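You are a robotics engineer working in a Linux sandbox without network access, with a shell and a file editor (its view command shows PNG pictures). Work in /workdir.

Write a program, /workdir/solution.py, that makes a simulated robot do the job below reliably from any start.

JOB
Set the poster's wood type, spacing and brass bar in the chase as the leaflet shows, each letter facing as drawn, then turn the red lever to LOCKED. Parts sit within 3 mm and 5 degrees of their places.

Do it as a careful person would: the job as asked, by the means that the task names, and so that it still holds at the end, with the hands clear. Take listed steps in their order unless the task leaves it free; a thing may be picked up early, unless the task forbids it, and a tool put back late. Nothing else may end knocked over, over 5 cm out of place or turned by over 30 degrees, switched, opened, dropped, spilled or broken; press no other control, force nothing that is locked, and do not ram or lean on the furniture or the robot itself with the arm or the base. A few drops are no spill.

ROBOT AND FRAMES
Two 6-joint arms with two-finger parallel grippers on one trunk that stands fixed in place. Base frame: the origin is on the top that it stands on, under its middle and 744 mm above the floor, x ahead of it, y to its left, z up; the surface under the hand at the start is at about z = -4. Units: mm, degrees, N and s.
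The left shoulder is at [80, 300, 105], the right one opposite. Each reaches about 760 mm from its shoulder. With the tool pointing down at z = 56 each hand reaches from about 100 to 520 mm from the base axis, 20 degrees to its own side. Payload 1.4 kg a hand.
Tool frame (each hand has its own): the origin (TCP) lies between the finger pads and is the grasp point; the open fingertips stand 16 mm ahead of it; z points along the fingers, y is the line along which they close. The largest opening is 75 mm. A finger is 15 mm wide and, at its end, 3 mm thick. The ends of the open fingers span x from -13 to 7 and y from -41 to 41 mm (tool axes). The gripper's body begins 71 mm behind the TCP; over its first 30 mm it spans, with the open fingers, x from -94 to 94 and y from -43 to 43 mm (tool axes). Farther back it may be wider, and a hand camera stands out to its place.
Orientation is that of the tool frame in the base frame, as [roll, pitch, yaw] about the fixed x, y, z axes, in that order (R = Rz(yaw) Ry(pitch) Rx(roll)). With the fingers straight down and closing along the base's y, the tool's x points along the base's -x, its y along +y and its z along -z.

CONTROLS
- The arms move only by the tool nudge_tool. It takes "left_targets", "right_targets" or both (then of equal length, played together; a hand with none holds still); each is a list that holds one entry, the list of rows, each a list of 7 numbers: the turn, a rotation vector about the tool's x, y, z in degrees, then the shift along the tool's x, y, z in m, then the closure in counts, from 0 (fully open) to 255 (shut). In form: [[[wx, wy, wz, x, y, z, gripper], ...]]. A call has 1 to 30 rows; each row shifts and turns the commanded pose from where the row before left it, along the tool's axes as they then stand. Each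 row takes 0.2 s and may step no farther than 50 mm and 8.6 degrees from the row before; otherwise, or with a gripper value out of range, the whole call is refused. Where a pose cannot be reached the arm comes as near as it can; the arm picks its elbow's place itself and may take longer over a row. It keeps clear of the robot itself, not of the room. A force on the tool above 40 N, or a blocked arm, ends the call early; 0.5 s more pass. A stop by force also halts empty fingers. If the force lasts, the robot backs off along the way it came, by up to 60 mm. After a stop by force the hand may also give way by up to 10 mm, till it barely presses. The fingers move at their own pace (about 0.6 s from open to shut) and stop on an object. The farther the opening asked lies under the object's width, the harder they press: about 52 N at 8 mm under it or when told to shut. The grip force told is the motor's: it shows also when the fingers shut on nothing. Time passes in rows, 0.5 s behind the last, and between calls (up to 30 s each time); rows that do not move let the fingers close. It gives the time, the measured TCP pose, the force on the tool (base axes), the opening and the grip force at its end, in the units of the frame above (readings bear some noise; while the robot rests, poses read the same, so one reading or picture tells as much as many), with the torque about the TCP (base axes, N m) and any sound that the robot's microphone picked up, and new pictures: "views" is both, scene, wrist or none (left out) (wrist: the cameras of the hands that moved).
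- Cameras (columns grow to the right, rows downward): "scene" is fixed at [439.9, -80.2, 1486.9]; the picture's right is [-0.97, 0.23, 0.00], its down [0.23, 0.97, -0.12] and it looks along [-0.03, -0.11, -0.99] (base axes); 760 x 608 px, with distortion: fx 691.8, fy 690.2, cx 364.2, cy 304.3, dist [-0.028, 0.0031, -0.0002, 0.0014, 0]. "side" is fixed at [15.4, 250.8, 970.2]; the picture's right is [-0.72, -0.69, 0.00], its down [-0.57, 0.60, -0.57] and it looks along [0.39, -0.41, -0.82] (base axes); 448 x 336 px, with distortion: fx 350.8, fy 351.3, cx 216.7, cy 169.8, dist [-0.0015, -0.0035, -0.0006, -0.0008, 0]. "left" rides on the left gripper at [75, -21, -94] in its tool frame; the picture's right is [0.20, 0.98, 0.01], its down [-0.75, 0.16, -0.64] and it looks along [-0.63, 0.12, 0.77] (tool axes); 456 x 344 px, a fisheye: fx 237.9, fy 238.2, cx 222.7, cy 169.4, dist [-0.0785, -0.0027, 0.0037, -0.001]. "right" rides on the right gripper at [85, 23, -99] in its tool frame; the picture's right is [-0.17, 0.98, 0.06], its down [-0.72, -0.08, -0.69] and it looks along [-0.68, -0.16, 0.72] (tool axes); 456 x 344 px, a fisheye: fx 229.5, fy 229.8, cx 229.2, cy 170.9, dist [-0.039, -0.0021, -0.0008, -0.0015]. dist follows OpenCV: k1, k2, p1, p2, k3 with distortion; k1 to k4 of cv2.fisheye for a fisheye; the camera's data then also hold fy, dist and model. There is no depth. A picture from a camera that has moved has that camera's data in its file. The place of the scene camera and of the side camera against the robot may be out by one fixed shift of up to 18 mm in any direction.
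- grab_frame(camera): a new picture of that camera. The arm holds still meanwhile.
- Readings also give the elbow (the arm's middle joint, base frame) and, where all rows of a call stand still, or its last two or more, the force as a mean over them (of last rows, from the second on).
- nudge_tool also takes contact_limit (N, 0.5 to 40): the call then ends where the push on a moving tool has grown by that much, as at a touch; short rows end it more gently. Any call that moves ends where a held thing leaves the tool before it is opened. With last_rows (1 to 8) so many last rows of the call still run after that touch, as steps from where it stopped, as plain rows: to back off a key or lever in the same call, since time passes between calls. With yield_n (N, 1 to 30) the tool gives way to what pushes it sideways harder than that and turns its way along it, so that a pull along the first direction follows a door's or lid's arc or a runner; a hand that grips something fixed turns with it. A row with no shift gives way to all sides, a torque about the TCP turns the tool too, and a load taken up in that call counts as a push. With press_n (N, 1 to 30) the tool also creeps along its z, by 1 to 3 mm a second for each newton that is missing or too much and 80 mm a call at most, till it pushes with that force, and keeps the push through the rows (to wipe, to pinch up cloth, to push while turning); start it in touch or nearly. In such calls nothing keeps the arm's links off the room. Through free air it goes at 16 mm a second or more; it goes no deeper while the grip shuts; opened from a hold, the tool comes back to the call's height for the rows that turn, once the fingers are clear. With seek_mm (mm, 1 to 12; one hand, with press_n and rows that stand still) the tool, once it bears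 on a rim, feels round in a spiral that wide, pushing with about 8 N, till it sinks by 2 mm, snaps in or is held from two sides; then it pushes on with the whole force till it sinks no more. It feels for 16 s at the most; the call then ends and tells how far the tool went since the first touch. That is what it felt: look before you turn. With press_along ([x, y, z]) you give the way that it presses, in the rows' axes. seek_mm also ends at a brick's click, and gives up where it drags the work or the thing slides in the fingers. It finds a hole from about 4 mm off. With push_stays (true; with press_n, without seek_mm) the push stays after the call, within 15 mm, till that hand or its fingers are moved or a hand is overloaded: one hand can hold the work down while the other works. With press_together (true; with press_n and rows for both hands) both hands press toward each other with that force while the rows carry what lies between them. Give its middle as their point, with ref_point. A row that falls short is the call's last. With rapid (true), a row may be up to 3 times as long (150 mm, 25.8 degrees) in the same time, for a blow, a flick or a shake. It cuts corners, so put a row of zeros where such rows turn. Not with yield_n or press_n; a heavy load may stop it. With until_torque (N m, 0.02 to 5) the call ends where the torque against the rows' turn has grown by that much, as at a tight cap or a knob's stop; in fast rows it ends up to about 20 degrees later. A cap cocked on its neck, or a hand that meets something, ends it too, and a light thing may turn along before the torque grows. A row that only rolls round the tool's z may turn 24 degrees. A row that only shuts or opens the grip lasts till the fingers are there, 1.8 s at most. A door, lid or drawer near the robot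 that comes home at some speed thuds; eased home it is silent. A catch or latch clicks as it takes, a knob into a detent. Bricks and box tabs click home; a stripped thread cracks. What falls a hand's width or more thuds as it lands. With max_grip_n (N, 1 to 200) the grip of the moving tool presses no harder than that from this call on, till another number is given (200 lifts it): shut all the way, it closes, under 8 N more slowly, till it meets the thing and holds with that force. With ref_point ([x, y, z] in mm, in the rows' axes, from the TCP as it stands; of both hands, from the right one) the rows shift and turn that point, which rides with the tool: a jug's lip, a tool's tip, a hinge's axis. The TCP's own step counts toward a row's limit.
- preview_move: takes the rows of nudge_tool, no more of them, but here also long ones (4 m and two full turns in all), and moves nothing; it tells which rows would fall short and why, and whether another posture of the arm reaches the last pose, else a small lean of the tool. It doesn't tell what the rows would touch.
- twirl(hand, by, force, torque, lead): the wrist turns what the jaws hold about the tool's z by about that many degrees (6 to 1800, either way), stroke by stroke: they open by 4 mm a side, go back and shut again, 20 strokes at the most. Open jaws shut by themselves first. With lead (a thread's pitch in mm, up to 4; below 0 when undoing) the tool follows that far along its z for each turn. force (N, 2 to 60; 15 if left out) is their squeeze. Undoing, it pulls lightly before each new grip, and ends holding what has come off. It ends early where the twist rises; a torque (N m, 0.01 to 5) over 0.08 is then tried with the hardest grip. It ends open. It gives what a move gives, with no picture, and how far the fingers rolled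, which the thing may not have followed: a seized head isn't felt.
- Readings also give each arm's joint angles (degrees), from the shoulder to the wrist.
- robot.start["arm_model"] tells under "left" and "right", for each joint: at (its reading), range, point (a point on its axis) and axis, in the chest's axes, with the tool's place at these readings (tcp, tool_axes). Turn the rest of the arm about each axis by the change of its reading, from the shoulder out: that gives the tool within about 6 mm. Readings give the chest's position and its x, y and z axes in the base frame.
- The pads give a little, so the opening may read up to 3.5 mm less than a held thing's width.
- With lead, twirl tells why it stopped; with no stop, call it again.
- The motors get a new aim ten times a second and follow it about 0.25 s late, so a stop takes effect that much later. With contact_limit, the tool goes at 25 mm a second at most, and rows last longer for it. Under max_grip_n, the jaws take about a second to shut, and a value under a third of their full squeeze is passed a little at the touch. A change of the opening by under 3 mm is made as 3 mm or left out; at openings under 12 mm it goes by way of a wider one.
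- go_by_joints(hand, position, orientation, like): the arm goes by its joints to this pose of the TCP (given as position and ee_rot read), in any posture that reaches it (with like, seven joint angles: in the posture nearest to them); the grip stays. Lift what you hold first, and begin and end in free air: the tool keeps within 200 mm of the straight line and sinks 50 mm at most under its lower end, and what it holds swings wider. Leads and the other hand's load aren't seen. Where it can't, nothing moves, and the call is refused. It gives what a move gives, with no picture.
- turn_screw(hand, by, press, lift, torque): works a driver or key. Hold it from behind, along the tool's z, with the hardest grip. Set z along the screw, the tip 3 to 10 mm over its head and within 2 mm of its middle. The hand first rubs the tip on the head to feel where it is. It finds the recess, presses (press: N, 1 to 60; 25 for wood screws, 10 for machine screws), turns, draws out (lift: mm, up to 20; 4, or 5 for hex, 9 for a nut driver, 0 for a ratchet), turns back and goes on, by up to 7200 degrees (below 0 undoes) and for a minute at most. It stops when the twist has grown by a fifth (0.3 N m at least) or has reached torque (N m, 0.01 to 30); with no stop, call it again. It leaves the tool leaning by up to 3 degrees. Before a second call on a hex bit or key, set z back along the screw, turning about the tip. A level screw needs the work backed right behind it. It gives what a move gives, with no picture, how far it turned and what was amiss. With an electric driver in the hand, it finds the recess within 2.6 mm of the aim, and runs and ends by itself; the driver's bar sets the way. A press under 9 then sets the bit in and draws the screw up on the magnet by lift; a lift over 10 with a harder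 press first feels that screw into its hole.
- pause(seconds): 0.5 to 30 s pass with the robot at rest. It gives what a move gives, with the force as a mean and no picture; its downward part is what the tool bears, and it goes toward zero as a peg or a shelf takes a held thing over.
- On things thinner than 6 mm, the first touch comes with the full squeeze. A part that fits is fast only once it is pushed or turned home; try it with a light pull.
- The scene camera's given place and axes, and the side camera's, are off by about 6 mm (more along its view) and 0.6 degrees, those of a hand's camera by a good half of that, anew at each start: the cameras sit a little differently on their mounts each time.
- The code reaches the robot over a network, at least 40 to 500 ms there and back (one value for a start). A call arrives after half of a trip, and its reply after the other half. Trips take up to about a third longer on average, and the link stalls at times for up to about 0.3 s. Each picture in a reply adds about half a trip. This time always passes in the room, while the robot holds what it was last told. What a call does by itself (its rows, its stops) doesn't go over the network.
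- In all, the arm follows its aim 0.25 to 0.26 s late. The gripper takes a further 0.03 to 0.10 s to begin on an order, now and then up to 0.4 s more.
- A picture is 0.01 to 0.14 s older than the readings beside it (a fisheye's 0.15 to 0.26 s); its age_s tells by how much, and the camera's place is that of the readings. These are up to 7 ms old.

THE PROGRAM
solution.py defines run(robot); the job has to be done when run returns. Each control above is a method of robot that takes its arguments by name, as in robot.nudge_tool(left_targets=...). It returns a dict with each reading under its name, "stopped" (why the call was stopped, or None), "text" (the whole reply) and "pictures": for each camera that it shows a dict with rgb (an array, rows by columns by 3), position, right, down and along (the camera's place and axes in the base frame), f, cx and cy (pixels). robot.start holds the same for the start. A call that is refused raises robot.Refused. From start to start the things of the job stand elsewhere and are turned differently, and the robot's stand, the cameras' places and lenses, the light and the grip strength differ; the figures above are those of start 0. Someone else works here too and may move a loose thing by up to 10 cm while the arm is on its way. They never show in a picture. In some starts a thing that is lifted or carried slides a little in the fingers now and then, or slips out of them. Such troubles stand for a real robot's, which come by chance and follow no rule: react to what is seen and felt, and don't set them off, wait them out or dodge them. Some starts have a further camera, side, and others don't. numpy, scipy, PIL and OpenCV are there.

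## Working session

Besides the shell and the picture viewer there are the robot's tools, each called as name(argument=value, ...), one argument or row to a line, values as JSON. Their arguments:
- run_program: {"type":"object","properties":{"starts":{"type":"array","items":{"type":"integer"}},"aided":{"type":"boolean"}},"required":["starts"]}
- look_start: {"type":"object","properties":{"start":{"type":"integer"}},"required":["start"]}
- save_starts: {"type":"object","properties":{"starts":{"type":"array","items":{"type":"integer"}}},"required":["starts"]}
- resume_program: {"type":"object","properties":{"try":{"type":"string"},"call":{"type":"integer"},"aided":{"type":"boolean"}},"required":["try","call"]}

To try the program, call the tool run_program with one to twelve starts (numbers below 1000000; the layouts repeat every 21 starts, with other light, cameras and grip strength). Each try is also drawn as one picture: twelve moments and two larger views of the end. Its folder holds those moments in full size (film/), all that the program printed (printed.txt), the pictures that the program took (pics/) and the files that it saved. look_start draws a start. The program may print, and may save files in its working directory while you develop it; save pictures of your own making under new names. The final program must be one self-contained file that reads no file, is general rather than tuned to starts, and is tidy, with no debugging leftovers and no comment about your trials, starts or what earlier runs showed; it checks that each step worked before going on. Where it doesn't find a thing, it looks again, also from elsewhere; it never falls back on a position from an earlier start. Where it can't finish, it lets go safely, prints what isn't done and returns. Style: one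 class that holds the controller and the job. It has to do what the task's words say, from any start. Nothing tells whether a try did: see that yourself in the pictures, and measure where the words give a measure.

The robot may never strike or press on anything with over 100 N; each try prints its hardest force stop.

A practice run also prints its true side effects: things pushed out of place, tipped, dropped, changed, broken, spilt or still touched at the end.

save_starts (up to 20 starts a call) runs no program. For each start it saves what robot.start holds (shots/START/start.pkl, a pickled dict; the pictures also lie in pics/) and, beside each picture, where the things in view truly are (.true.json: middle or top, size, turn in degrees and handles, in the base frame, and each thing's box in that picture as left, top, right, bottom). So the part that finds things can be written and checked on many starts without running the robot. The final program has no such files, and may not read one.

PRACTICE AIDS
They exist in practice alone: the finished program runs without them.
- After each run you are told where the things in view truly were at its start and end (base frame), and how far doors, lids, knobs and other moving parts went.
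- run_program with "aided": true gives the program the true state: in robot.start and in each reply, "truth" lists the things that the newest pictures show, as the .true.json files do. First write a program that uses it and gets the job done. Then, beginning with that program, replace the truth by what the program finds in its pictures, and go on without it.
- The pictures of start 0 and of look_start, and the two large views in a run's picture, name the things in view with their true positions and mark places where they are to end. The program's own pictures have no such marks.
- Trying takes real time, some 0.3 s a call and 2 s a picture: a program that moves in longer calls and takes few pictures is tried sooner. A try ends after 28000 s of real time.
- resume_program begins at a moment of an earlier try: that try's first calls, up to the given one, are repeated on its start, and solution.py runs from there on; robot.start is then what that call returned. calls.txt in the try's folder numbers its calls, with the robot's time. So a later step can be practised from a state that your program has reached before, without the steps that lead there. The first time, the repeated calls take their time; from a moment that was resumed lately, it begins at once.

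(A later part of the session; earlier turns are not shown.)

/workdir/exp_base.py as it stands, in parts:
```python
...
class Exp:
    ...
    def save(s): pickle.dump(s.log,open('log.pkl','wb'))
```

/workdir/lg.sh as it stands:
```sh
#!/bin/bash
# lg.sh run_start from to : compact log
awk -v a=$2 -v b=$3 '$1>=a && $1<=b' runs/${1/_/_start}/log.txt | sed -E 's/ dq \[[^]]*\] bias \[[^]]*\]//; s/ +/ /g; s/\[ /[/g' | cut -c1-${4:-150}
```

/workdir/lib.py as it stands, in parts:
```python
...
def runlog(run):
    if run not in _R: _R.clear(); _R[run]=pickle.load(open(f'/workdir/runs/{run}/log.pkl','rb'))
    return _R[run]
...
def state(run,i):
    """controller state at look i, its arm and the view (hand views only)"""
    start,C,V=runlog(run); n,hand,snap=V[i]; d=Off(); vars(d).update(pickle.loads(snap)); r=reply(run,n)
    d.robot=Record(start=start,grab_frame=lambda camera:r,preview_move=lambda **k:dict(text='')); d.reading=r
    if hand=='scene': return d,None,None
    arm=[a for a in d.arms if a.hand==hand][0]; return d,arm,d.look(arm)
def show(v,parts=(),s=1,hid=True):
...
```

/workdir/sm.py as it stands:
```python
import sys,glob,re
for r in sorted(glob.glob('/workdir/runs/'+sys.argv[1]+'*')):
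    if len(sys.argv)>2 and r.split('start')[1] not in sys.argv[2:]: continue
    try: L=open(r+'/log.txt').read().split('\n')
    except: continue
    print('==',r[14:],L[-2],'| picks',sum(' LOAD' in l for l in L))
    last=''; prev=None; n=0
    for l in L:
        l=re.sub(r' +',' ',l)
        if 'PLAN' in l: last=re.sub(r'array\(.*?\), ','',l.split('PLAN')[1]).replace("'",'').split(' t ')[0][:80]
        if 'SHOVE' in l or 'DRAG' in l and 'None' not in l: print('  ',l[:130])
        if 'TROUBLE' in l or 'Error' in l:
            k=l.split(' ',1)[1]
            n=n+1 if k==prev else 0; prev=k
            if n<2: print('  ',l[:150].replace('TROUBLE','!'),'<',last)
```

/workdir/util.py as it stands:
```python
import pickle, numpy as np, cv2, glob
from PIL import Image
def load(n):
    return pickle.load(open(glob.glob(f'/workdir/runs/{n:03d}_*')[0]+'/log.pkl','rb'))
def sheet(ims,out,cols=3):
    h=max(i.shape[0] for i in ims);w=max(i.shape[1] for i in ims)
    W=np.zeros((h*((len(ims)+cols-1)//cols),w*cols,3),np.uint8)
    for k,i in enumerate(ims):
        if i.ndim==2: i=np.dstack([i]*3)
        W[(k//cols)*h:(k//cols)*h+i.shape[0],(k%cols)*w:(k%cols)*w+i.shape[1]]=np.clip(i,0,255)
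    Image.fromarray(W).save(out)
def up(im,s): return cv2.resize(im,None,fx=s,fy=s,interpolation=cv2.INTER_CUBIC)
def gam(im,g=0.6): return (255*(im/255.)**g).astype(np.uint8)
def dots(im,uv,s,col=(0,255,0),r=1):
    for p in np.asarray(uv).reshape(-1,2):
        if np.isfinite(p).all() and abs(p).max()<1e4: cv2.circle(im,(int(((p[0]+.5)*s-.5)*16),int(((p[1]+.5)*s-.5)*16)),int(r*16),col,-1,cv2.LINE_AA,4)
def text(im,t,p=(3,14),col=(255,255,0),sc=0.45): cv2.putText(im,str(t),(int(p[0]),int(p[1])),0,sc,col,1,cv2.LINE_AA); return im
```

run_program(
  starts=[113,114,115,116,117,118,119,120,121,122,124,125],
)

```text
start 113: the program ran to its end; ended at 1058 s after 495 calls; force stops 0; side effects: none; picture: runs/024_start113/film.png
truly, at the start (base frame, mm): poster letter p middle [307.0, 252.0, 6.0], turned 27.0 degrees; poster letter r middle [214.0, -129.0, 6.0], turned -139.0 degrees; poster letter i middle [459.0, -114.0, 6.0], turned -78.0 degrees; poster letter n middle [87.0, 31.0, 6.0], turned 16.0 degrees; poster letter t middle [145.0, 232.0, 6.0], turned 120.0 degrees; narrow spacing block middle [172.0, -17.0, 2.0], turned 50.0 degrees; reglet strip middle [396.0, 321.0, 2.0], turned 154.0 degrees; poster letter f middle [484.0, 120.0, 6.0], turned -5.0 degrees; poster letter a middle [127.0, -181.0, 6.0], turned 157.0 degrees; poster letter i middle [167.0, 134.0, 6.0], turned 35.0 degrees; poster letter r middle [259.0, 382.0, 6.0], turned 34.0 degrees; wide spacing block middle [387.0, 454.0, 2.0], turned 117.0 degrees; reglet strip middle [222.0, -373.0, 2.0], turned -175.0 degrees; poster letter m middle [212.0, -215.0, 6.0], turned 154.0 degrees; poster letter a middle [379.0, -68.0, 6.0], turned -35.0 degrees; poster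 letter y middle [278.0, -114.0, 6.0], turned -17.0 degrees
truly, at the end (base frame, mm): poster letter p middle [414.0, 48.0, 10.0], turned -92.0 degrees; poster letter r middle [415.0, 75.0, 10.0], turned -92.0 degrees; poster letter i middle [416.0, 96.0, 10.0], turned -92.0 degrees; poster letter n middle [416.0, 118.0, 10.0], turned -92.0 degrees; poster letter t middle [417.0, 147.0, 10.0], turned -92.0 degrees; narrow spacing block middle [418.0, 169.0, 6.0], turned -92.0 degrees; reglet strip middle [390.0, 106.0, 6.0], turned -92.0 degrees; poster letter f middle [352.0, 47.0, 10.0], turned -92.0 degrees; poster letter a middle [127.0, -181.0, 6.0], turned 157.0 degrees; poster letter i middle [354.0, 98.0, 10.0], turned -92.0 degrees; poster letter r middle [354.0, 119.0, 10.0], turned -92.0 degrees; wide spacing block middle [387.0, 454.0, 2.0], turned 117.0 degrees; reglet strip middle [222.0, -373.0, 2.0], turned -175.0 degrees; poster letter m middle [212.0, -215.0, 6.0], turned 154.0 degrees; poster letter a middle [355.0, 74.0, 10.0], turned -92.0 degrees; poster letter y middle [278.0, -114.0, 6.0], turned -17.0 degrees
^^^^^^^
  File "solution.py", line 1024, in go
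    path = self.route(arm, goal, max(arm.opening, arm.load.width if arm.load else 0), margin)
  File "solution.py", line 1016, in route
    short = re.search(r'fall short\D*(\d+)', self.robot.preview_move(**self.rows(arm, poses, opening))['text'])
                                             ~~~~~~~~~~~~~~~~~~~~~~~^^^^^^^^^^^^^^^^^^^^^^^^^^^^^^^^^^
  File "solution.py", line 1939, in f
    if time.time() - T0 > 3000: raise SystemError('dev time limit')
                                ^^^^^^^^^^^^^^^^^^^^^^^^^^^^^^^^^^^
SystemError: dev time limit

start 114: the program ran to its end; ended at 1286 s after 745 calls; force stops 0; side effects: none; picture: runs/024_start114/film.png
truly, at the start (base frame, mm): poster letter p middle [413.0, -517.0, 6.0], turned 54.0 degrees; poster letter r middle [365.0, -64.0, 6.0], turned 36.0 degrees; poster letter i middle [210.0, 51.0, 6.0], turned -179.0 degrees; poster letter n middle [260.0, -447.0, 6.0], turned 122.0 degrees; poster letter t middle [415.0, -602.0, 6.0], turned 113.0 degrees; narrow spacing block middle [471.0, -353.0, 2.0], turned 0.0 degrees; reglet strip middle [345.0, 60.0, 2.0], turned -37.0 degrees; poster letter f middle [353.0, -376.0, 6.0], turned -1.0 degrees; poster letter a middle [332.0, 173.0, 6.0], turned -4.0 degrees; poster letter i middle [158.0, -271.0, 6.0], turned -71.0 degrees; poster letter r middle [247.0, -50.0, 6.0], turned 105.0 degrees; wide spacing block middle [339.0, -493.0, 2.0], turned -81.0 degrees; reglet strip middle [309.0, -683.0, 2.0], turned -84.0 degrees; poster letter m middle [179.0, -607.0, 6.0], turned -42.0 degrees; poster letter a middle [115.0, 22.0, 6.0], turned 99.0 degrees; poster letter y middle [85.0, -555.0, 6.0], turned 136.0 degrees
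truly, at the end (base frame, mm): poster letter p middle [442.0, -283.0, 11.0], turned -85.0 degrees; poster letter r middle [440.0, -253.0, 11.0], turned -85.0 degrees; poster letter i middle [437.0, -230.0, 11.0], turned -85.0 degrees; poster letter n middle [435.0, -205.0, 11.0], turned -85.0 degrees; poster letter t middle [433.0, -173.0, 11.0], turned -85.0 degrees; narrow spacing block middle [431.0, -150.0, 7.0], turned 95.0 degrees; reglet strip middle [352.0, -227.0, 7.0], turned 95.0 degrees; poster letter f middle [386.0, -290.0, 11.0], turned -85.0 degrees; poster letter a middle [325.0, -246.0, 11.0], turned -85.0 degrees; poster letter i middle [381.0, -234.0, 11.0], turned 95.0 degrees; poster letter r middle [379.0, -211.0, 11.0], turned -85.0 degrees; wide spacing block middle [376.0, -171.0, 7.0], turned 95.0 degrees; reglet strip middle [408.0, -222.0, 7.0], turned 95.0 degrees; poster letter m middle [329.0, -285.0, 11.0], turned -85.0 degrees; poster letter a middle [383.0, -260.0, 11.0], turned -85.0 degrees; poster letter y middle [322.0, -212.0, 11.0], turned -85.0 degrees

start 115: the program ran to its end; ended at 1479 s after 862 calls; force stops 0; side effects: none; picture: runs/024_start115/film.png
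truly, at the start (base frame, mm): poster letter p middle [325.0, -252.0, 5.0], turned -179.0 degrees; poster letter r middle [392.0, 475.0, 5.0], turned -51.0 degrees; poster letter i middle [391.0, -55.0, 5.0], turned 111.0 degrees; poster letter n middle [143.0, 276.0, 5.0], turned -123.0 degrees; poster letter t middle [270.0, 500.0, 5.0], turned -144.0 degrees; narrow spacing block middle [320.0, -40.0, 1.0], turned -180.0 degrees; reglet strip middle [197.0, -91.0, 1.0], turned 114.0 degrees; poster letter f middle [461.0, 586.0, 5.0], turned -49.0 degrees; poster letter a middle [373.0, -121.0, 5.0], turned -163.0 degrees; poster letter i middle [494.0, 324.0, 5.0], turned -3.0 degrees; poster letter r middle [296.0, 378.0, 5.0], turned -140.0 degrees; wide spacing block middle [432.0, 62.0, 1.0], turned 141.0 degrees; reglet strip middle [85.0, 100.0, 1.0], turned 1.0 degrees; poster letter m middle [138.0, -130.0, 5.0], turned 138.0 degrees; poster letter a middle [366.0, 397.0, 5.0], turned 106.0 degrees; poster letter y middle [79.0, -76.0, 5.0], turned -27.0 degrees
truly, at the end (base frame, mm): poster letter p middle [405.0, 144.0, 10.0], turned -95.0 degrees; poster letter r middle [356.0, 224.0, 10.0], turned -95.0 degrees; poster letter i middle [409.0, 196.0, 10.0], turned -95.0 degrees; poster letter n middle [411.0, 220.0, 10.0], turned 85.0 degrees; poster letter t middle [414.0, 251.0, 10.0], turned -95.0 degrees; narrow spacing block middle [416.0, 274.0, 6.0], turned 85.0 degrees; reglet strip middle [327.0, 213.0, 6.0], turned -95.0 degrees; poster letter f middle [349.0, 146.0, 10.0], turned -95.0 degrees; poster letter a middle [298.0, 199.0, 10.0], turned -95.0 degrees; poster letter i middle [354.0, 201.0, 10.0], turned -95.0 degrees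; poster letter r middle [407.0, 173.0, 10.0], turned -95.0 degrees; wide spacing block middle [359.0, 264.0, 6.0], turned 85.0 degrees; reglet strip middle [382.0, 209.0, 6.0], turned -95.0 degrees; poster letter m middle [294.0, 160.0, 10.0], turned -95.0 degrees; poster letter a middle [352.0, 176.0, 10.0], turned -95.0 degrees; poster letter y middle [301.0, 233.0, 10.0], turned -95.0 degrees

start 116: the program ran to its end; ended at 1903 s after 1001 calls; force stops 0; side effects: none; picture: runs/024_start116/film.png
truly, at the start (base frame, mm): poster letter p middle [490.0, -31.0, 9.0], turned 9.0 degrees; poster letter r middle [135.0, -70.0, 9.0], turned -79.0 degrees; poster letter i middle [281.0, 319.0, 9.0], turned -166.0 degrees; poster letter n middle [305.0, -423.0, 9.0], turned -41.0 degrees; poster letter t middle [447.0, -276.0, 9.0], turned 57.0 degrees; narrow spacing block middle [219.0, 335.0, 4.0], turned -150.0 degrees; reglet strip middle [469.0, 218.0, 4.0], turned -90.0 degrees; poster letter f middle [295.0, 93.0, 9.0], turned 44.0 degrees; poster letter a middle [370.0, 222.0, 9.0], turned -14.0 degrees; poster letter i middle [137.0, 262.0, 9.0], turned -151.0 degrees; poster letter r middle [409.0, 271.0, 9.0], turned 87.0 degrees; wide spacing block middle [184.0, 134.0, 4.0], turned -126.0 degrees; reglet strip middle [139.0, -568.0, 4.0], turned -12.0 degrees; poster letter m middle [192.0, -331.0, 9.0], turned 153.0 degrees; poster letter a middle [380.0, -231.0, 9.0], turned -27.0 degrees; poster letter y middle [271.0, -249.0, 9.0], turned -29.0 degrees
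truly, at the end (base frame, mm): poster letter p middle [408.0, -147.0, 14.0], turned -95.0 degrees; poster letter r middle [411.0, -118.0, 14.0], turned -95.0 degrees; poster letter i middle [357.0, -88.0, 14.0], turned 85.0 degrees; poster letter n middle [415.0, -69.0, 14.0], turned 85.0 degrees; poster letter t middle [418.0, -38.0, 14.0], turned -95.0 degrees; narrow spacing block middle [421.0, -14.0, 10.0], turned 85.0 degrees; reglet strip middle [386.0, -80.0, 10.0], turned 85.0 degrees; poster letter f middle [352.0, -143.0, 14.0], turned -95.0 degrees; poster letter a middle [300.0, -90.0, 14.0], turned -95.0 degrees; poster letter i middle [413.0, -94.0, 14.0], turned -95.0 degrees; poster letter r middle [359.0, -65.0, 14.0], turned -95.0 degrees; wide spacing block middle [363.0, -25.0, 10.0], turned 85.0 degrees; reglet strip middle [330.0, -76.0, 10.0], turned -95.0 degrees; poster letter m middle [297.0, -129.0, 14.0], turned -95.0 degrees; poster letter a middle [355.0, -113.0, 14.0], turned -95.0 degrees; poster letter y middle [303.0, -56.0, 14.0], turned -95.0 degrees

start 117: the program ran to its end; ended at 1481 s after 912 calls; force stops 0; side effects: none; picture: runs/024_start117/film.png
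truly, at the start (base frame, mm): poster letter p middle [216.0, 398.0, 2.0], turned 76.0 degrees; poster letter r middle [80.0, 169.0, 2.0], turned -52.0 degrees; poster letter i middle [314.0, 88.0, 2.0], turned -146.0 degrees; poster letter n middle [148.0, 107.0, 2.0], turned 107.0 degrees; poster letter t middle [194.0, 3.0, 2.0], turned 64.0 degrees; narrow spacing block middle [339.0, 47.0, -2.0], turned 111.0 degrees; reglet strip middle [359.0, -141.0, -2.0], turned -77.0 degrees; poster letter f middle [508.0, -69.0, 2.0], turned 51.0 degrees; poster letter a middle [211.0, -230.0, 2.0], turned -154.0 degrees; poster letter i middle [256.0, 586.0, 2.0], turned -106.0 degrees; poster letter r middle [203.0, -73.0, 2.0], turned -120.0 degrees; wide spacing block middle [433.0, 476.0, -2.0], turned 165.0 degrees; reglet strip middle [432.0, 56.0, -2.0], turned 104.0 degrees; poster letter m middle [130.0, -107.0, 2.0], turned -111.0 degrees; poster letter a middle [297.0, 496.0, 2.0], turned 179.0 degrees; poster letter y middle [221.0, 487.0, 2.0], turned 34.0 degrees
truly, at the end (base frame, mm): poster letter p middle [432.0, 222.0, 6.0], turned -77.0 degrees; poster letter r middle [426.0, 249.0, 6.0], turned -77.0 degrees; poster letter i middle [421.0, 269.0, 6.0], turned 103.0 degrees; poster letter n middle [416.0, 292.0, 6.0], turned -77.0 degrees; poster letter t middle [409.0, 320.0, 6.0], turned -77.0 degrees; narrow spacing block middle [308.0, 294.0, 2.0], turned -77.0 degrees; reglet strip middle [342.0, 262.0, 2.0], turned -77.0 degrees; poster letter f middle [381.0, 208.0, 6.0], turned -77.0 degrees; poster letter a middle [320.0, 241.0, 6.0], turned -77.0 degrees; poster letter i middle [370.0, 259.0, 6.0], turned 103.0 degrees; poster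 letter r middle [365.0, 280.0, 6.0], turned -77.0 degrees; wide spacing block middle [357.0, 316.0, 2.0], turned -77.0 degrees; reglet strip middle [393.0, 273.0, 2.0], turned -77.0 degrees; poster letter m middle [328.0, 206.0, 6.0], turned -77.0 degrees; poster letter a middle [375.0, 235.0, 6.0], turned -77.0 degrees; poster letter y middle [313.0, 272.0, 6.0], turned -77.0 degrees

start 118: the program ran to its end; ended at 2033 s after 1512 calls; force stops 0; side effects: none; picture: runs/024_start118/film.png
truly, at the start (base frame, mm): poster letter p middle [75.0, 158.0, 6.0], turned -150.0 degrees; poster letter r middle [115.0, 75.0, 6.0], turned 57.0 degrees; poster letter i middle [220.0, -140.0, 6.0], turned 14.0 degrees; poster letter n middle [347.0, -358.0, 6.0], turned -66.0 degrees; poster letter t middle [369.0, 167.0, 6.0], turned 104.0 degrees; narrow spacing block middle [60.0, -151.0, 2.0], turned 116.0 degrees; reglet strip middle [418.0, 258.0, 2.0], turned -87.0 degrees; poster letter f middle [324.0, 306.0, 6.0], turned 175.0 degrees; poster letter a middle [477.0, 162.0, 6.0], turned 88.0 degrees; poster letter i middle [376.0, 234.0, 6.0], turned -156.0 degrees; poster letter r middle [414.0, -270.0, 6.0], turned 171.0 degrees; wide spacing block middle [193.0, 181.0, 2.0], turned -16.0 degrees; reglet strip middle [371.0, -152.0, 2.0], turned -98.0 degrees; poster letter m middle [302.0, -111.0, 6.0], turned -136.0 degrees; poster letter a middle [149.0, -38.0, 6.0], turned 12.0 degrees; poster letter y middle [376.0, 419.0, 6.0], turned -50.0 degrees
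truly, at the end (base frame, mm): poster letter p middle [419.0, -28.0, 11.0], turned -88.0 degrees; poster letter r middle [418.0, 1.0, 11.0], turned -88.0 degrees; poster letter i middle [417.0, 23.0, 11.0], turned -88.0 degrees; poster letter n middle [416.0, 47.0, 11.0], turned 92.0 degrees; poster letter t middle [415.0, 78.0, 11.0], turned -88.0 degrees; narrow spacing block middle [306.0, 72.0, 7.0], turned 92.0 degrees; reglet strip middle [334.0, 31.0, 7.0], turned 92.0 degrees; poster letter f middle [364.0, -32.0, 11.0], turned -88.0 degrees; poster letter a middle [308.0, 14.0, 11.0], turned -88.0 degrees; poster letter i middle [362.0, 23.0, 11.0], turned 92.0 degrees; poster letter r middle [361.0, 45.0, 11.0], turned -88.0 degrees; wide spacing block middle [360.0, 84.0, 7.0], turned -88.0 degrees; reglet strip middle [389.0, 33.0, 7.0], turned -88.0 degrees; poster letter m middle [309.0, -24.0, 11.0], turned -88.0 degrees; poster letter a middle [363.0, -3.0, 11.0], turned -88.0 degrees; poster letter y middle [306.0, 47.0, 11.0], turned -88.0 degrees

start 119: the program ran to its end; ended at 2195 s after 1407 calls; force stops 0; side effects: none; picture: runs/024_start119/film.png
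truly, at the start (base frame, mm): poster letter p middle [300.0, -453.0, 11.0], turned 38.0 degrees; poster letter r middle [205.0, 267.0, 11.0], turned 1.0 degrees; poster letter i middle [489.0, 141.0, 11.0], turned 109.0 degrees; poster letter n middle [86.0, -43.0, 11.0], turned -173.0 degrees; poster letter t middle [137.0, 36.0, 11.0], turned -128.0 degrees; narrow spacing block middle [403.0, -290.0, 7.0], turned 89.0 degrees; reglet strip middle [165.0, -295.0, 7.0], turned 64.0 degrees; poster letter f middle [303.0, 57.0, 11.0], turned -33.0 degrees; poster letter a middle [212.0, -500.0, 11.0], turned 74.0 degrees; poster letter i middle [120.0, -411.0, 11.0], turned -109.0 degrees; poster letter r middle [78.0, 49.0, 11.0], turned 167.0 degrees; wide spacing block middle [268.0, 165.0, 7.0], turned 95.0 degrees; reglet strip middle [461.0, -272.0, 7.0], turned -104.0 degrees; poster letter m middle [275.0, -272.0, 11.0], turned -92.0 degrees; poster letter a middle [311.0, 322.0, 11.0], turned -172.0 degrees; poster letter y middle [433.0, -492.0, 11.0], turned -135.0 degrees
truly, at the end (base frame, mm): poster letter p middle [413.0, -166.0, 17.0], turned -96.0 degrees; poster letter r middle [362.0, -80.0, 17.0], turned -96.0 degrees; poster letter i middle [418.0, -111.0, 17.0], turned 84.0 degrees; poster letter n middle [421.0, -86.0, 17.0], turned -96.0 degrees; poster letter t middle [424.0, -53.0, 17.0], turned -96.0 degrees; narrow spacing block middle [426.0, -27.0, 12.0], turned 84.0 degrees; reglet strip middle [331.0, -90.0, 11.0], turned 84.0 degrees; poster letter f middle [354.0, -161.0, 17.0], turned -96.0 degrees; poster letter a middle [299.0, -105.0, 17.0], turned -95.0 degrees; poster letter i middle [360.0, -104.0, 17.0], turned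 84.0 degrees; poster letter r middle [416.0, -135.0, 17.0], turned -96.0 degrees; wide spacing block middle [366.0, -39.0, 12.0], turned 84.0 degrees; reglet strip middle [390.0, -97.0, 12.0], turned -96.0 degrees; poster letter m middle [295.0, -145.0, 17.0], turned -95.0 degrees; poster letter a middle [357.0, -130.0, 17.0], turned -96.0 degrees; poster letter y middle [302.0, -69.0, 17.0], turned -95.0 degrees

start 120: the program ran to its end; ended at 2432 s after 1685 calls; force stops 0; side effects: none; picture: runs/024_start120/film.png
truly, at the start (base frame, mm): poster letter p middle [489.0, -165.0, 4.0], turned -9.0 degrees; poster letter r middle [143.0, 56.0, 4.0], turned 100.0 degrees; poster letter i middle [263.0, -102.0, 4.0], turned 68.0 degrees; poster letter n middle [89.0, -160.0, 4.0], turned -64.0 degrees; poster letter t middle [80.0, -55.0, 4.0], turned -173.0 degrees; narrow spacing block middle [268.0, -198.0, 0.0], turned -147.0 degrees; reglet strip middle [406.0, 347.0, 0.0], turned -122.0 degrees; poster letter f middle [189.0, 165.0, 4.0], turned -78.0 degrees; poster letter a middle [168.0, 431.0, 4.0], turned -164.0 degrees; poster letter i middle [158.0, -253.0, 4.0], turned -177.0 degrees; poster letter r middle [482.0, 275.0, 4.0], turned 111.0 degrees; wide spacing block middle [412.0, 254.0, 0.0], turned 82.0 degrees; reglet strip middle [431.0, -215.0, 0.0], turned -90.0 degrees; poster letter m middle [350.0, -317.0, 4.0], turned 0.0 degrees; poster letter a middle [321.0, 307.0, 4.0], turned 6.0 degrees; poster letter y middle [222.0, 369.0, 4.0], turned -66.0 degrees
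truly, at the end (base frame, mm): poster letter p middle [426.0, -37.0, 10.0], turned -91.0 degrees; poster letter r middle [427.0, -5.0, 10.0], turned -91.0 degrees; poster letter i middle [427.0, 18.0, 10.0], turned 89.0 degrees; poster letter n middle [428.0, 44.0, 10.0], turned 89.0 degrees; poster letter t middle [428.0, 76.0, 10.0], turned -91.0 degrees; narrow spacing block middle [313.0, 75.0, 5.0], turned -91.0 degrees; reglet strip middle [341.0, 32.0, 5.0], turned 89.0 degrees; poster letter f middle [368.0, -37.0, 10.0], turned -91.0 degrees; poster letter a middle [312.0, 15.0, 10.0], turned -91.0 degrees; poster letter i middle [370.0, 20.0, 10.0], turned 89.0 degrees; poster letter r middle [370.0, 44.0, 10.0], turned -91.0 degrees; wide spacing block middle [371.0, 85.0, 5.0], turned -91.0 degrees; reglet strip middle [399.0, 30.0, 5.0], turned -91.0 degrees; poster letter m middle [311.0, -26.0, 10.0], turned -91.0 degrees; poster letter a middle [369.0, -6.0, 10.0], turned -91.0 degrees; poster letter y middle [312.0, 50.0, 10.0], turned -91.0 degrees

start 121: the program ran to its end; ended at 2648 s after 1065 calls; force stops 0; side effects: none; picture: runs/024_start121/film.png
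truly, at the start (base frame, mm): poster letter p middle [388.0, -132.0, 7.0], turned 174.0 degrees; poster letter r middle [250.0, 49.0, 7.0], turned -14.0 degrees; poster letter i middle [100.0, 546.0, 7.0], turned 158.0 degrees; poster letter n middle [444.0, 474.0, 7.0], turned -148.0 degrees; poster letter t middle [128.0, 228.0, 7.0], turned -116.0 degrees; narrow spacing block middle [356.0, 410.0, 2.0], turned 53.0 degrees; reglet strip middle [168.0, 431.0, 2.0], turned -36.0 degrees; poster letter f middle [338.0, 610.0, 7.0], turned 154.0 degrees; poster letter a middle [126.0, 36.0, 7.0], turned -73.0 degrees; poster letter i middle [237.0, 514.0, 7.0], turned -176.0 degrees; poster letter r middle [171.0, -176.0, 7.0], turned -118.0 degrees; wide spacing block middle [323.0, 58.0, 2.0], turned 127.0 degrees; reglet strip middle [345.0, -190.0, 2.0], turned 107.0 degrees; poster letter m middle [105.0, 153.0, 7.0], turned 165.0 degrees; poster letter a middle [354.0, -70.0, 7.0], turned -156.0 degrees; poster letter y middle [307.0, 536.0, 7.0], turned 42.0 degrees
truly, at the end (base frame, mm): poster letter p middle [414.0, 170.0, 12.0], turned -89.0 degrees; poster letter r middle [413.0, 200.0, 12.0], turned -89.0 degrees; poster letter i middle [413.0, 224.0, 12.0], turned -89.0 degrees; poster letter n middle [412.0, 250.0, 12.0], turned 91.0 degrees; poster letter t middle [412.0, 283.0, 12.0], turned -89.0 degrees; narrow spacing block middle [412.0, 307.0, 8.0], turned -89.0 degrees; reglet strip middle [383.0, 234.0, 8.0], turned 91.0 degrees; poster letter f middle [341.0, 166.0, 12.0], turned -89.0 degrees; poster letter a middle [340.0, 197.0, 12.0], turned -89.0 degrees; poster letter i middle [329.0, 242.0, 8.0], turned -80.0 degrees;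 poster letter r middle [171.0, -176.0, 7.0], turned -118.0 degrees; wide spacing block middle [323.0, 58.0, 2.0], turned 127.0 degrees; reglet strip middle [345.0, -190.0, 2.0], turned 107.0 degrees; poster letter m middle [105.0, 153.0, 7.0], turned 165.0 degrees; poster letter a middle [354.0, -70.0, 7.0], turned -156.0 degrees; poster letter y middle [307.0, 536.0, 7.0], turned 42.0 degrees
ses)
    ~~~~~~~~~^^^^^^^^^^^^
  File "solution.py", line 1952, in send
    try: super().send(arm, poses, views)
         ~~~~~~~~~~~~^^^^^^^^^^^^^^^^^^^
  File "solution.py", line 829, in send
    self.reading = self.robot.nudge_tool(**self.rows(arm, poses[k:k + 30], arm.opening), views=views)
                   ~~~~~~~~~~~~~~~~~~~~~^^^^^^^^^^^^^^^^^^^^^^^^^^^^^^^^^^^^^^^^^^^^^^^^^^^^^^^^^^^^^
  File "solution.py", line 1939, in f
    if time.time() - T0 > 3000: raise SystemError('dev time limit')
                                ^^^^^^^^^^^^^^^^^^^^^^^^^^^^^^^^^^^
SystemError: dev time limit

start 122: the program ran to its end; ended at 1271 s after 828 calls; force stops 0; side effects: none; picture: runs/024_start122/film.png
truly, at the start (base frame, mm): poster letter p middle [168.0, -657.0, 2.0], turned -105.0 degrees; poster letter r middle [221.0, -524.0, 2.0], turned 84.0 degrees; poster letter i middle [119.0, -454.0, 2.0], turned 81.0 degrees; poster letter n middle [230.0, -648.0, 2.0], turned -89.0 degrees; poster letter t middle [60.0, 83.0, 2.0], turned 50.0 degrees; narrow spacing block middle [167.0, -182.0, -2.0], turned -162.0 degrees; reglet strip middle [352.0, -361.0, -2.0], turned 1.0 degrees; poster letter f middle [307.0, -522.0, 2.0], turned -162.0 degrees; poster letter a middle [180.0, -98.0, 2.0], turned 124.0 degrees; poster letter i middle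 [136.0, 31.0, 2.0], turned 88.0 degrees; poster letter r middle [351.0, -705.0, 2.0], turned 50.0 degrees; wide spacing block middle [158.0, -272.0, -2.0], turned 162.0 degrees; reglet strip middle [420.0, -548.0, -2.0], turned -117.0 degrees; poster letter m middle [359.0, 77.0, 2.0], turned -82.0 degrees; poster letter a middle [211.0, -443.0, 2.0], turned -143.0 degrees; poster letter y middle [270.0, 12.0, 2.0], turned 174.0 degrees
truly, at the end (base frame, mm): poster letter p middle [417.0, -282.0, 6.0], turned -87.0 degrees; poster letter r middle [415.0, -255.0, 6.0], turned -87.0 degrees; poster letter i middle [363.0, -237.0, 6.0], turned -87.0 degrees; poster letter n middle [413.0, -212.0, 6.0], turned -87.0 degrees; poster letter t middle [411.0, -183.0, 6.0], turned -87.0 degrees; narrow spacing block middle [410.0, -162.0, 2.0], turned 93.0 degrees; reglet strip middle [388.0, -227.0, 2.0], turned 93.0 degrees; poster letter f middle [366.0, -287.0, 6.0], turned -87.0 degrees; poster letter a middle [364.0, -260.0, 6.0], turned -87.0 degrees; poster letter i middle [414.0, -234.0, 6.0], turned -87.0 degrees; poster letter r middle [362.0, -216.0, 6.0], turned -87.0 degrees; wide spacing block middle [360.0, -179.0, 2.0], turned -87.0 degrees; reglet strip middle [337.0, -229.0, 2.0], turned 93.0 degrees; poster letter m middle [314.0, -282.0, 6.0], turned -87.0 degrees; poster letter a middle [312.0, -246.0, 6.0], turned -87.0 degrees; poster letter y middle [310.0, -215.0, 6.0], turned -87.0 degrees

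start 124: the program ran to its end; ended at 1563 s after 1161 calls; force stops 0; side effects: none; picture: runs/024_start124/film.png
truly, at the start (base frame, mm): poster letter p middle [309.0, 335.0, 5.0], turned -122.0 degrees; poster letter r middle [311.0, -427.0, 5.0], turned -146.0 degrees; poster letter i middle [150.0, -54.0, 5.0], turned 93.0 degrees; poster letter n middle [436.0, 275.0, 5.0], turned 125.0 degrees; poster letter t middle [491.0, -256.0, 5.0], turned -127.0 degrees; narrow spacing block middle [421.0, -145.0, 1.0], turned -108.0 degrees; reglet strip middle [399.0, 387.0, 1.0], turned 178.0 degrees; poster letter f middle [254.0, -314.0, 5.0], turned 92.0 degrees; poster letter a middle [289.0, -112.0, 5.0], turned -64.0 degrees; poster letter i middle [231.0, 378.0, 5.0], turned -115.0 degrees; poster letter r middle [347.0, 193.0, 5.0], turned 10.0 degrees; wide spacing block middle [159.0, 24.0, 1.0], turned -86.0 degrees; reglet strip middle [361.0, -340.0, 1.0], turned 16.0 degrees; poster letter m middle [355.0, -176.0, 5.0], turned 56.0 degrees; poster letter a middle [86.0, -140.0, 5.0], turned 104.0 degrees; poster letter y middle [201.0, -370.0, 5.0], turned 7.0 degrees
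truly, at the end (base frame, mm): poster letter p middle [436.0, -25.0, 10.0], turned -86.0 degrees; poster letter r middle [381.0, 42.0, 10.0], turned -86.0 degrees; poster letter i middle [433.0, 23.0, 10.0], turned 94.0 degrees; poster letter n middle [432.0, 46.0, 10.0], turned 94.0 degrees; poster letter t middle [430.0, 74.0, 10.0], turned -86.0 degrees; narrow spacing block middle [328.0, 65.0, 6.0], turned -86.0 degrees; reglet strip middle [407.0, 32.0, 6.0], turned 94.0 degrees; poster letter f middle [385.0, -30.0, 10.0], turned -86.0 degrees; poster letter a middle [384.0, -3.0, 10.0], turned -86.0 degrees; poster letter i middle [382.0, 21.0, 10.0], turned 94.0 degrees; poster letter r middle [435.0, 2.0, 10.0], turned -86.0 degrees; wide spacing block middle [378.0, 78.0, 6.0], turned -86.0 degrees; reglet strip middle [356.0, 27.0, 6.0], turned 94.0 degrees; poster letter m middle [334.0, -25.0, 10.0], turned -86.0 degrees; poster letter a middle [331.0, 11.0, 10.0], turned -86.0 degrees; poster letter y middle [329.0, 42.0, 10.0], turned -86.0 degrees

start 125: the program ran to its end; ended at 1526 s after 1031 calls; force stops 0; side effects: none; picture: runs/024_start125/film.png
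truly, at the start (base frame, mm): poster letter p middle [239.0, 31.0, 10.0], turned 129.0 degrees; poster letter r middle [143.0, 380.0, 10.0], turned -155.0 degrees; poster letter i middle [139.0, 445.0, 10.0], turned -170.0 degrees; poster letter n middle [292.0, 73.0, 10.0], turned -115.0 degrees; poster letter t middle [447.0, -173.0, 10.0], turned -140.0 degrees; narrow spacing block middle [389.0, 458.0, 6.0], turned -15.0 degrees; reglet strip middle [318.0, 390.0, 6.0], turned 155.0 degrees; poster letter f middle [307.0, 601.0, 10.0], turned 36.0 degrees; poster letter a middle [52.0, 103.0, 10.0], turned 48.0 degrees; poster letter i middle [230.0, -244.0, 10.0], turned 38.0 degrees; poster letter r middle [373.0, 566.0, 10.0], turned -133.0 degrees; wide spacing block middle [-9.0, -108.0, 6.0], turned -2.0 degrees; reglet strip middle [220.0, -172.0, 6.0], turned -25.0 degrees; poster letter m middle [223.0, -55.0, 10.0], turned -97.0 degrees; poster letter a middle [230.0, 532.0, 10.0], turned 94.0 degrees; poster letter y middle [461.0, 453.0, 10.0], turned 156.0 degrees
truly, at the end (base frame, mm): poster letter p middle [419.0, 144.0, 15.0], turned -95.0 degrees; poster letter r middle [367.0, 229.0, 15.0], turned -95.0 degrees; poster letter i middle [424.0, 199.0, 15.0], turned 85.0 degrees; poster letter n middle [426.0, 225.0, 15.0], turned 85.0 degrees; poster letter t middle [429.0, 257.0, 15.0], turned -95.0 degrees; narrow spacing block middle [431.0, 282.0, 11.0], turned 85.0 degrees; reglet strip middle [395.0, 213.0, 11.0], turned -95.0 degrees; poster letter f middle [360.0, 147.0, 15.0], turned -95.0 degrees; poster letter a middle [363.0, 179.0, 15.0], turned -95.0 degrees; poster letter i middle [365.0, 205.0, 15.0], turned -95.0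 degrees; poster letter r middle [421.0, 175.0, 15.0], turned -95.0 degrees; wide spacing block middle [371.0, 271.0, 11.0], turned -95.0 degrees; reglet strip middle [337.0, 218.0, 11.0], turned 85.0 degrees; poster letter m middle [302.0, 164.0, 15.0], turned -95.0 degrees; poster letter a middle [306.0, 205.0, 15.0], turned -95.0 degrees; poster letter y middle [309.0, 240.0, 15.0], turned -95.0 degrees
```

```bash
cd /workdir && export OMP_NUM_THREADS=1; python3 sm.py 024 | cut -c1-170 | head -90
```

```text
== 024_start113 495 time 3129 in calls 689 sim 1057.8 | picks 12
    if time.time() - T0 > 3000: raise SystemError('dev time limit') <  R (-77.1 270.4 5.8 y36.7 t0.0) (left, 0, 0, 0, 0.6, False) 0.1s
   SystemError: dev time limit <  R (-77.1 270.4 5.8 y36.7 t0.0) (left, 0, 0, 0, 0.6, False) 0.1s
== 024_start114 745 time 1494 in calls 1087 sim 1286.0 | picks 21
   136 ! something is in the right hand's way <  I (-184.0 -28.7 6.3 y103.7 t0.0) (right, 3, 0, -33, 6.0, (-100.0 -200.0 6.3 y-0
   240 ! the reglet does not lie as it seemed to <  reglet (28.9 284.0 2.0 y137.6 t0.0) (right, 0, 0, 0, 0.0, False) 0.1s
== 024_start115 862 time 1932 in calls 1168 sim 1478.9 | picks 22
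   102 SHOVE N (-175.9 45.0 6.2 y60.9 t0.0) ('left', array([ 99.03, -40.15, -57.69]), '(-173.2 3.5 13.7 y-96.8 t30.9)', array([ 3.43,
   112 ! the left arm is held up <  N (-175.9 45.0 6.2 y60.9 t0.0) None 1.8s
   134 SHOVE N (-176.1 47.5 6.2 y62.3 t0.0) ('left', array([ 99.08, -37.61, -57.69]), '(-169.5 87.1 14.6 y70.5 t31.6)', array([ -1.88
   164 ! the right arm fell short <  N (-193.9 6.1 6.2 y55.9 t0.0) (right, 3, 0, -20, 2.8, (-50.0 -175.0 6.2 y30.0 t
   524 ! the wide does not lie as it seemed to <  wide (129.3 -138.3 2.0 y55.9 t0.0) (left, 0, 0, 0, 0.0, False) 1.1s
== 024_start116 1001 time 1946 in calls 1419 sim 1902.9 | picks 24
== 024_start117 912 time 1807 in calls 1191 sim 1480.4 | picks 21
   391 ! something is in the left hand's way <  wide (146.1 188.2 1.8 y151.4 t0.0) (left, 2, 0, 0, 0.0, False) 0.3s
== 024_start118 1512 time 2470 in calls 1523 sim 2032.7 | picks 23
   447 ! the left arm fell short <  P (-242.8 135.3 6.1 y-148.4 t0.0) (left, 0, 0, 10, 2.3, False) 17.9s
   555 ! something is in the left hand's way <  P (-242.8 135.3 6.1 y-150.7 t0.0) (left, 1, 0, 0, 0.0, (-100.0 -150.0 6.1 y120.
   627 ! the left arm fell short <  P (-242.8 135.3 6.1 y-150.4 t0.0) (left, 0, 0, 10, 4.3, False) 24.5s
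   639 DRAG P (-242.8 135.3 6.1 y-150.5 t0.0) ('right', 3, 0, 10, array([ 30., -60., 0.])) 10.2s
   1045 ! the narrow is not where it was <  narrow (167.1 -284.2 1.9 y73.8 t0.0) (right, 0, 0, 0, 0.0, False) 0.1s
   1056 ! the narrow is not where it was <  narrow (188.1 -75.6 1.9 y79.0 t0.0) (right, 0, 0, 28, 4.7, False) 0.6s
   1191 ! the left arm fell short <  narrow (-265.6 -173.1 1.9 y113.3 t0.0) (left, 2, 0, 28, 4.7, False) 21.5s
== 024_start119 1407 time 2333 in calls 1658 sim 2194.7 | picks 31
   454 ! the A is not where it was <  A (-101.3 151.0 6.5 y150.1 t0.0) (right, 2, 0, 0, 0.0, False) 0.4s
   1023 ! stopped in row 6 (right hand): the held thing left the tool; the commanded pose is now the measured one <  reglet (-133.5 -218.6 2.1 y69.3 t0.0) (right, 0, 0, -
   1046 ! the reglet does not go down <  reglet (-119.2 -210.2 2.1 y66.0 t0.0) (right, 0, 0, 0, 0.0, False) 3.7s
   1072 ! the reglet does not go down <  reglet (75.4 -174.7 2.1 y150.1 t0.0) (right, 2, 0, 0, 0.0, False) 0.2s
   1229 ! stopped in row 14 (right hand): the held thing left the tool; the commanded pose is now the measured one <  A (-67.7 -415.9 6.5 y79.5 t0.0) (right, 2, 0, 0, 0.0
== 024_start120 1685 time 2855 in calls 1730 sim 2431.6 | picks 26
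   1118 ! the reglet does not lie as it seemed to <  reglet (71.1 316.0 2.0 y59.1 t0.0) (left, 0, 0, 0, 0.0, False) 0.0s
   1263 ! the narrow is not where it was <  narrow (218.7 26.8 2.0 y95.3 t0.0) (left, 3, 0, 36, 6.8, (0.0 175.0 2.0 y-0.0 t
== 024_start121 1065 time 3003 in calls 1569 sim 2647.4 | picks 10
   204 ! stopped in row 22 (left hand): the held thing left the tool; the commanded pose is now the measured one <  I (-70.4 278.6 6.5 y2.7 t0.0) (left, 0, 0, 0, 0.0, Fal
   624 ! the I is nowhere to be seen <  A (-188.1 -194.1 6.5 y-74.4 t0.0) (left, 0, 0, 0, 0.0, False) 1.8s
   787 ! the I is nowhere to be seen <  A (-188.1 -194.1 6.5 y-74.4 t0.0) (left, 0, 0, 0, 0.0, False) 1.8s
    if time.time() - T0 > 3000: raise SystemError('dev time limit') <  A (-188.1 -194.1 6.5 y-74.4 t0.0) (left, 0, 0, 0, 0.0, False) 1.8s
   SystemError: dev time limit <  A (-188.1 -194.1 6.5 y-74.4 t0.0) (left, 0, 0, 0, 0.0, False) 1.8s
== 024_start122 828 time 2124 in calls 1042 sim 1271.3 | picks 20
== 024_start124 1161 time 1735 in calls 1271 sim 1563.2 | picks 26
   1063 ! the bar does not go down <  bar (-56.8 -292.7 1.8 y161.1 t0.0) (right, 2, 0, 0, 0.9, False) 0.1s
== 024_start125 1031 time 1896 in calls 1224 sim 1526.3 | picks 22
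   93 ! the T is not where it was <  T (157.8 -377.0 6.5 y-134.3 t0.0) (right, 1, 0, 0, 0.0, (25.0 -225.0 6.5 y-0.0 
   222 ! the left arm fell short <  R (-194.4 141.9 6.5 y-149.5 t0.0) (left, 1, 0, -33, 6.0, (25.0 -175.0 6.5 y-0.0
```

```bash
cd /workdir && grep -vE "refit [^I]" runs/024_start121/log.txt | awk '/PLAN I/{n++} n>=2' | head -42 | sed -E 's/dq \[[^]]*\] bias \[\]//' | cut -c1-230
```

```text
213 PLAN I (-205.3 312.3 6.5 y157.7 t0.0) ('left', 0, 0, 0, '0.0', array([ 0.5 ,  0.  , 14.94]), False) 14.1s t 422.3
215       mv l 13  (-208.5 313.2 63.1 y158.1 t0.2) [-1.49  0.38 -0.34]  e120 w 60.5 [-0.6, 2.3, 0.9] 
216       mv l 2 T (-208.5 313.1 63.0 y158.1 t0.2) [ 0.  -0.1 -0.1]  e120 w 60.5 [-1.3, 1.2, 0.5] 
216   look 29 left
216    refit I [ 6.39 -1.99 -2.12] [-0.69 -1.37 -0.51] mis 0.02 hue 0.04 shown 1.00 ok
216   take_in 15 gone new
216  INSPECT I (-205.3 312.3 6.5 y157.4 t0.0) fix [ 5.38 -4.38  2.19]
217       mv l 4  (-204.6 311.9 38.3 y157.4 t0.0) [-0.12 -0.32 -1.1 ]  e123 w 60.5 [0.9, 0.4, 0.8] 
218       mv l 3  (-204.9 311.7 20.9 y157.4 t0.1) [ 0.79 -0.88 -0.48]  e126 w 60.5 [1.0, -0.2, 0.9] 
219       mv l 3 T (-205.1 311.5 20.4 y157.4 t0.3) [ 0.23 -0.2  -0.54]  e126 w 44.0 [0.9, -0.8, 1.8] 
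220       mv l 6  (-205.6 312.3 67.5 y157.8 t0.3) [ 0.36  0.57 -0.82]  e118 w 44.0 [0.8, 0.1, -0.6] 
223       mv l 52  (8.9 11.2 66.9 y-89.6 t0.9) [-3.17  2.37 -1.3 ]  e111 w 44.0 [-1.7, 0.9, -0.5] 
224       mv l 2 T (8.8 11.2 66.5 y-89.6 t1.0) [-0.1  -0.01 -0.43]  e111 w 44.0 [1.2, 0.5, 0.9] 
224   look 30 left
224    edges chase_edges 160 0.98 [ 0.31  0.37 -0.41] [-0.07 -0.09  0.11]
224  LOAD I [0. 0. 0. 0. 0. 0.] w -0.6
225       mv l 11  (88.3 -21.0 59.5 y-89.9 t0.2) [ 1.17  0.11 -0.74]  e90 w 44.0 [-2.7, 1.5, -1.0] 
226       mv l 4  (88.1 -21.5 29.6 y-90.1 t0.2) [ 0.96 -0.35 -0.63]  e95 w 44.0 [1.6, -0.4, 1.6] 
227       mv l 5 T (87.5 -21.4 24.7 y-90.1 t0.3) [ 0.35 -0.28  3.49]  e96 w 44.0 [2.1, -0.3, 4.3] 
227  DOWN I [ 0.23  0.39 -1.51] [ 0.13  0.2  -0.08]
228       mv l 1 T (87.4 -21.3 25.1 y-90.1 t0.3) [0.11 0.83 0.41]  e96 w 44.0 [-0.1, -0.1, 0.9] 
229       mv l 3 T (87.4 -21.3 25.1 y-90.1 t0.3) [0.11 0.72 0.41]  e96 w 53.0 [0.4, 0.9, 0.5] 
230       mv l 6  (87.3 -21.4 64.5 y-90.2 t0.3) [ 0.22  1.11 -1.11]  e89 w 53.0 [0.8, 1.3, -1.7] 
231       mv l 2 T (87.7 -21.4 65.0 y-90.1 t0.3) [0.39 0.   0.5 ]  e89 w 75.0 [0.2, -0.5, -2.4] 
231   look 31 left
231    edges chase_edges 133 0.91 [-0.97 -0.5   0.07] [ 0.05  0.07 -0.07]
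231    refit I [ 0.32 -1.93 -1.54] [-0.26 -1.04  0.53] mis 0.04 hue 0.07 shown 0.91 ok
231 PLAN R (-64.2 -182.8 6.5 y-13.8 t0.0) ('left', 0, 0, 0, '0.0', array([ 0.5 ,  0.  , 14.94]), False) 0.3s t 461.0
233       mv l 16  (-60.1 -182.9 65.3 y-13.8 t0.4) [ 2.23 -1.11  1.85]  e95 w 61.0 [1.3, -0.1, 1.2] 
234       mv l 2 T (-61.2 -182.7 64.6 y-13.5 t0.2) [-1.09  0.2  -0.65]  e95 w 61.0 [-0.3, 1.1, 0.4] 
234   look 32 left
234    edges chase_edges 93 0.98 [ 1.48  0.87 -0.52] [ 0.01  0.22 -0.05]
234   take_in 14 gone new
234  INSPECT R (-63.3 -183.4 6.5 y-14.0 t0.0) fix [0.43 2.16 2.6 ]
235       mv l 4  (-62.7 -182.0 39.1 y-13.7 t0.2) [ 0.14  1.59 -0.3 ]  e99 w 61.0 [0.3, 0.3, 0.7] 
236       mv l 3  (-63.6 -181.2 21.0 y-13.8 t0.5) [-0.72  2.38 -0.4 ]  e102 w 61.0 [-1.9, 2.3, 1.1] 
237       mv l 1  (-63.9 -183.6 21.5 y-14.0 t0.1) [-1.08  0.02  0.07]  e102 w 61.0 [-0.1, 0.6, -1.2] 
238       mv l 3 T (-62.2 -185.5 23.0 y-14.2 t0.2) [ 1.75 -1.91  1.48]  e101 w 44.0 [-0.9, 1.2, -0.2] 
239       mv l 7  (-62.9 -185.4 70.1 y-14.3 t0.2) [ 0.29  0.81 -0.72]  e94 w 44.0 [-0.6, 0.7, -1.5] 
241       mv l 14  (86.9 -128.6 71.7 y-90.1 t0.2) [ 0.01 -0.79  0.95]  e70 w 44.0 [-3.3, 1.7, -0.3] 
242       mv l 2 T (86.8 -128.5 71.8 y-90.1 t0.2) [-0.1  0.1  0.1]  e70 w 43.9 [-2.7, 1.6, -1.4] 
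242   look 33 left
```

```bash
cd /workdir && export OMP_NUM_THREADS=1; grep -vE "^ |^Trace" runs/024_start113/log.txt | tail -14 | sed -E 's/dq \[[^]]*\] bias \[\]//' | cut -c1-200; grep -E "^  File" runs/024_start113/log.txt | awk '{print $NF}' | tr '\n' ' '; echo; python3 - <<'EOF'
from lib import *
start,C,V=runlog('024_start113'); t=[(i+1,c[0],c[2].get('t')) for i,c in enumerate(C) if c[2].get('t') is not None]
print([(b[0],b[1],round(b[2]-a[2])) for a,b in zip(t,t[1:]) if b[2]-a[2]>12])
EOF
ls -l --time-style=full-iso runs/024_start113/pics | awk '{print $7,$9}' | cut -c1-8,19- | awk '{split($1,a,":"); t=a[1]*3600+a[2]*60+a[3]; if (NR>2 && t-p>40) print t-p, $2; p=t}'; ./lg.sh 024_121 196 213 200 | cut -c1-200
```

```text
488       mv l 6  (26.9 14.8 65.6 y-90.1 t0.2) [0.46 0.85 0.03]  e90 w 47.9 [-0.3, 0.0, -1.6] 
489       mv l 2 T (27.1 14.9 65.9 y-90.1 t0.3) [ 0.1 -0.1  0.3]  e90 w 74.9 [0.3, 0.2, -1.1] 
489   look 64 left
489    edges chase_edges 179 0.99 [0.09 0.29 0.42] [ 0.11 -0.16  0.01]
489    refit R [-0.3  -0.18 -0.73] [0.42 1.1  0.75] mis 0.10 hue 0.08 shown 1.00 ok
492       mv l 48  (-419.3 430.3 113.4 y123.5 t0.7) [ 2.6   0.56 -5.04]  e93 w 74.9 [-0.7, 1.6, 1.2] 
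494       mv r 1  (-361.6 -648.3 117.3 y-118.1 t5.4) [ 1.03 -1.11 -0.3 ]  e92 w 74.9 [2.1, 2.7, -1.0] 
495   look 65 scene
495    refit A [0.   0.01 0.08] [-0.13  0.46  0.58] mis 0.06 hue 0.07 shown 0.97 ok
495   take_in 6 gone bar(82.4 -338.0 1.8 y124.8 t0.0) Y(-43.1 -222.7 5.8 y-14.6 t0.0) reglet(-91.6 -480.9 1.8 y6.5 t0.0) M(-105.9 -323.9 5.8 y155.7 t0.0) 9(187.3 85.5 5.8 y54.4 t0.0) new bar(82.3 -338
495 Traceback (most recent call last):
SystemError: dev time limit

495 time 3129 in calls 689 sim 1057.8
run job run work next_step find search survey park go route f 
[(5, 'nudge_tool', 15), (55, 'nudge_tool', 31), (163, 'nudge_tool', 32), (168, 'nudge_tool', 32), (172, 'nudge_tool', 32), (418, 'nudge_tool', 32), (422, 'nudge_tool', 31), (451, 'nudge_tool', 32), (456, 'nudge_tool', 32), (462, 'nudge_tool', 37)]
196 mv l 2 T (-68.5 276.7 63.0 y2.4 t0.4) [-0.1 0. -0. ] e106 w 61.0 [-0.1, -0.5, 1.1] 
196 look 27 left
196 refit I [-3.83 4.13 -2.26] [0.5 1.26 0.88] mis 0.02 hue 0.04 shown 1.00 ok
196 take_in 16 gone new
196 INSPECT I (-70.4 278.6 6.5 y3.5 t0.0) fix [4.46 -3.73 1.36]
197 mv l 4 (-69.3 276.9 39.0 y3.4 t0.2) [0.63 -1.71 -0.38] e110 w 61.0 [0.8, -0.2, 1.2] 
198 mv l 3 (-69.5 277.0 20.8 y3.4 t0.2) [0.4 -1.63 -0.61] e113 w 61.0 [-0.4, -1.4, 0.8] 
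199 mv l 1 (-71.6 277.0 20.9 y3.5 t0.6) [-1.66 -1.58 -0.54] e113 w 61.0 [-1.1, -2.0, 0.2] 
200 mv l 1 (-70.3 279.2 22.1 y3.5 t0.1) [-0.35 0.6 0.69] e112 w 61.0 [1.2, 0.0, -0.9] 
201 mv l 3 T (-69.4 279.8 23.0 y3.5 t0.4) [1.11 0.37 0.92] e113 w 43.9 [-0.3, 0.0, 0.5] 
202 mv l 7 (-69.4 279.6 69.7 y3.6 t0.5) [0.85 -0.98 -1.21] e105 w 43.9 [-1.4, 0.1, -1.8] 
204 mv l 22 (12.1 8.0 69.0 y-89.3 t0.6) [0.03 0.73 -1.86] e110 w 0.0 [1.3, 1.1, 1.0] stopped in row 22 (left hand): the held thing left the tool; the commanded pose is now the measured one stopped in 
204 TROUBLE stopped in row 22 (left hand): the held thing left the tool; the commanded pose is now the measured one
205 mv l 1 T (11.9 8.1 68.9 y-89.2 t0.6) [-0.19 0.21 -0.1 ] e110 w 0.0 [-0.1, 0.0, -0.3] 
208 mv l 46 (-409.9 327.2 115.8 y119.5 t2.0) [1.62 0.45 0.27] e92 w 0.0 [1.6, -1.9, -0.2] 
210 mv r 1 (-392.4 -760.3 120.8 y-116.7 t2.6) [-2.16 -1.55 2.08] e92 w 40.0 [-1.9, -3.5, 0.8] 
211 look 28 scene
211 take_in 15 gone bar(101.0 -205.2 2.1 y81.1 t0.0) reglet(25.5 -421.2 2.1 y106.8 t0.0) F(30.9 372.4 6.5 y153.3 t0.0) Y(-0.4 298.9 6.5 y41.1 t0.0) A(36.9 -302.2 6.5 y-156.1 t0.0) A(-188.1 -194.1 6.5 
212 mv l 3 T (-410.4 327.0 115.8 y119.8 t1.7) [-0.51 -0.2 0.05] e92 w 60.5 [0.6, -0.9, 0.2] 
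213 PLAN I (-205.3 312.3 6.5 y157.7 t0.0) ('left', 0, 0, 0, '0.0', array([0.5 , 0. , 14.94]), False) 14.1s t 422.3
```

```bash
cd /workdir && export OMP_NUM_THREADS=1; cat > t_i.py <<'EOF'
from lib import *
from PIL import Image
import sys
run=sys.argv[1].replace('_','_start'); ims=[]
for i in map(int,sys.argv[2:]):
    d,arm,v=state(run,i); im=show(v,d.loose,1,False); text(im,str(i),(5,15),(255,0,0)); ims.append(im)
while len(ims)%3: ims.append(ims[0]*0)
Image.fromarray(np.vstack([np.hstack(ims[k:k+3]) for k in range(0,len(ims),3)])).save('v/a.png')
EOF
python3 t_i.py 024_121 30 32 38
```

```text
(no output)
```

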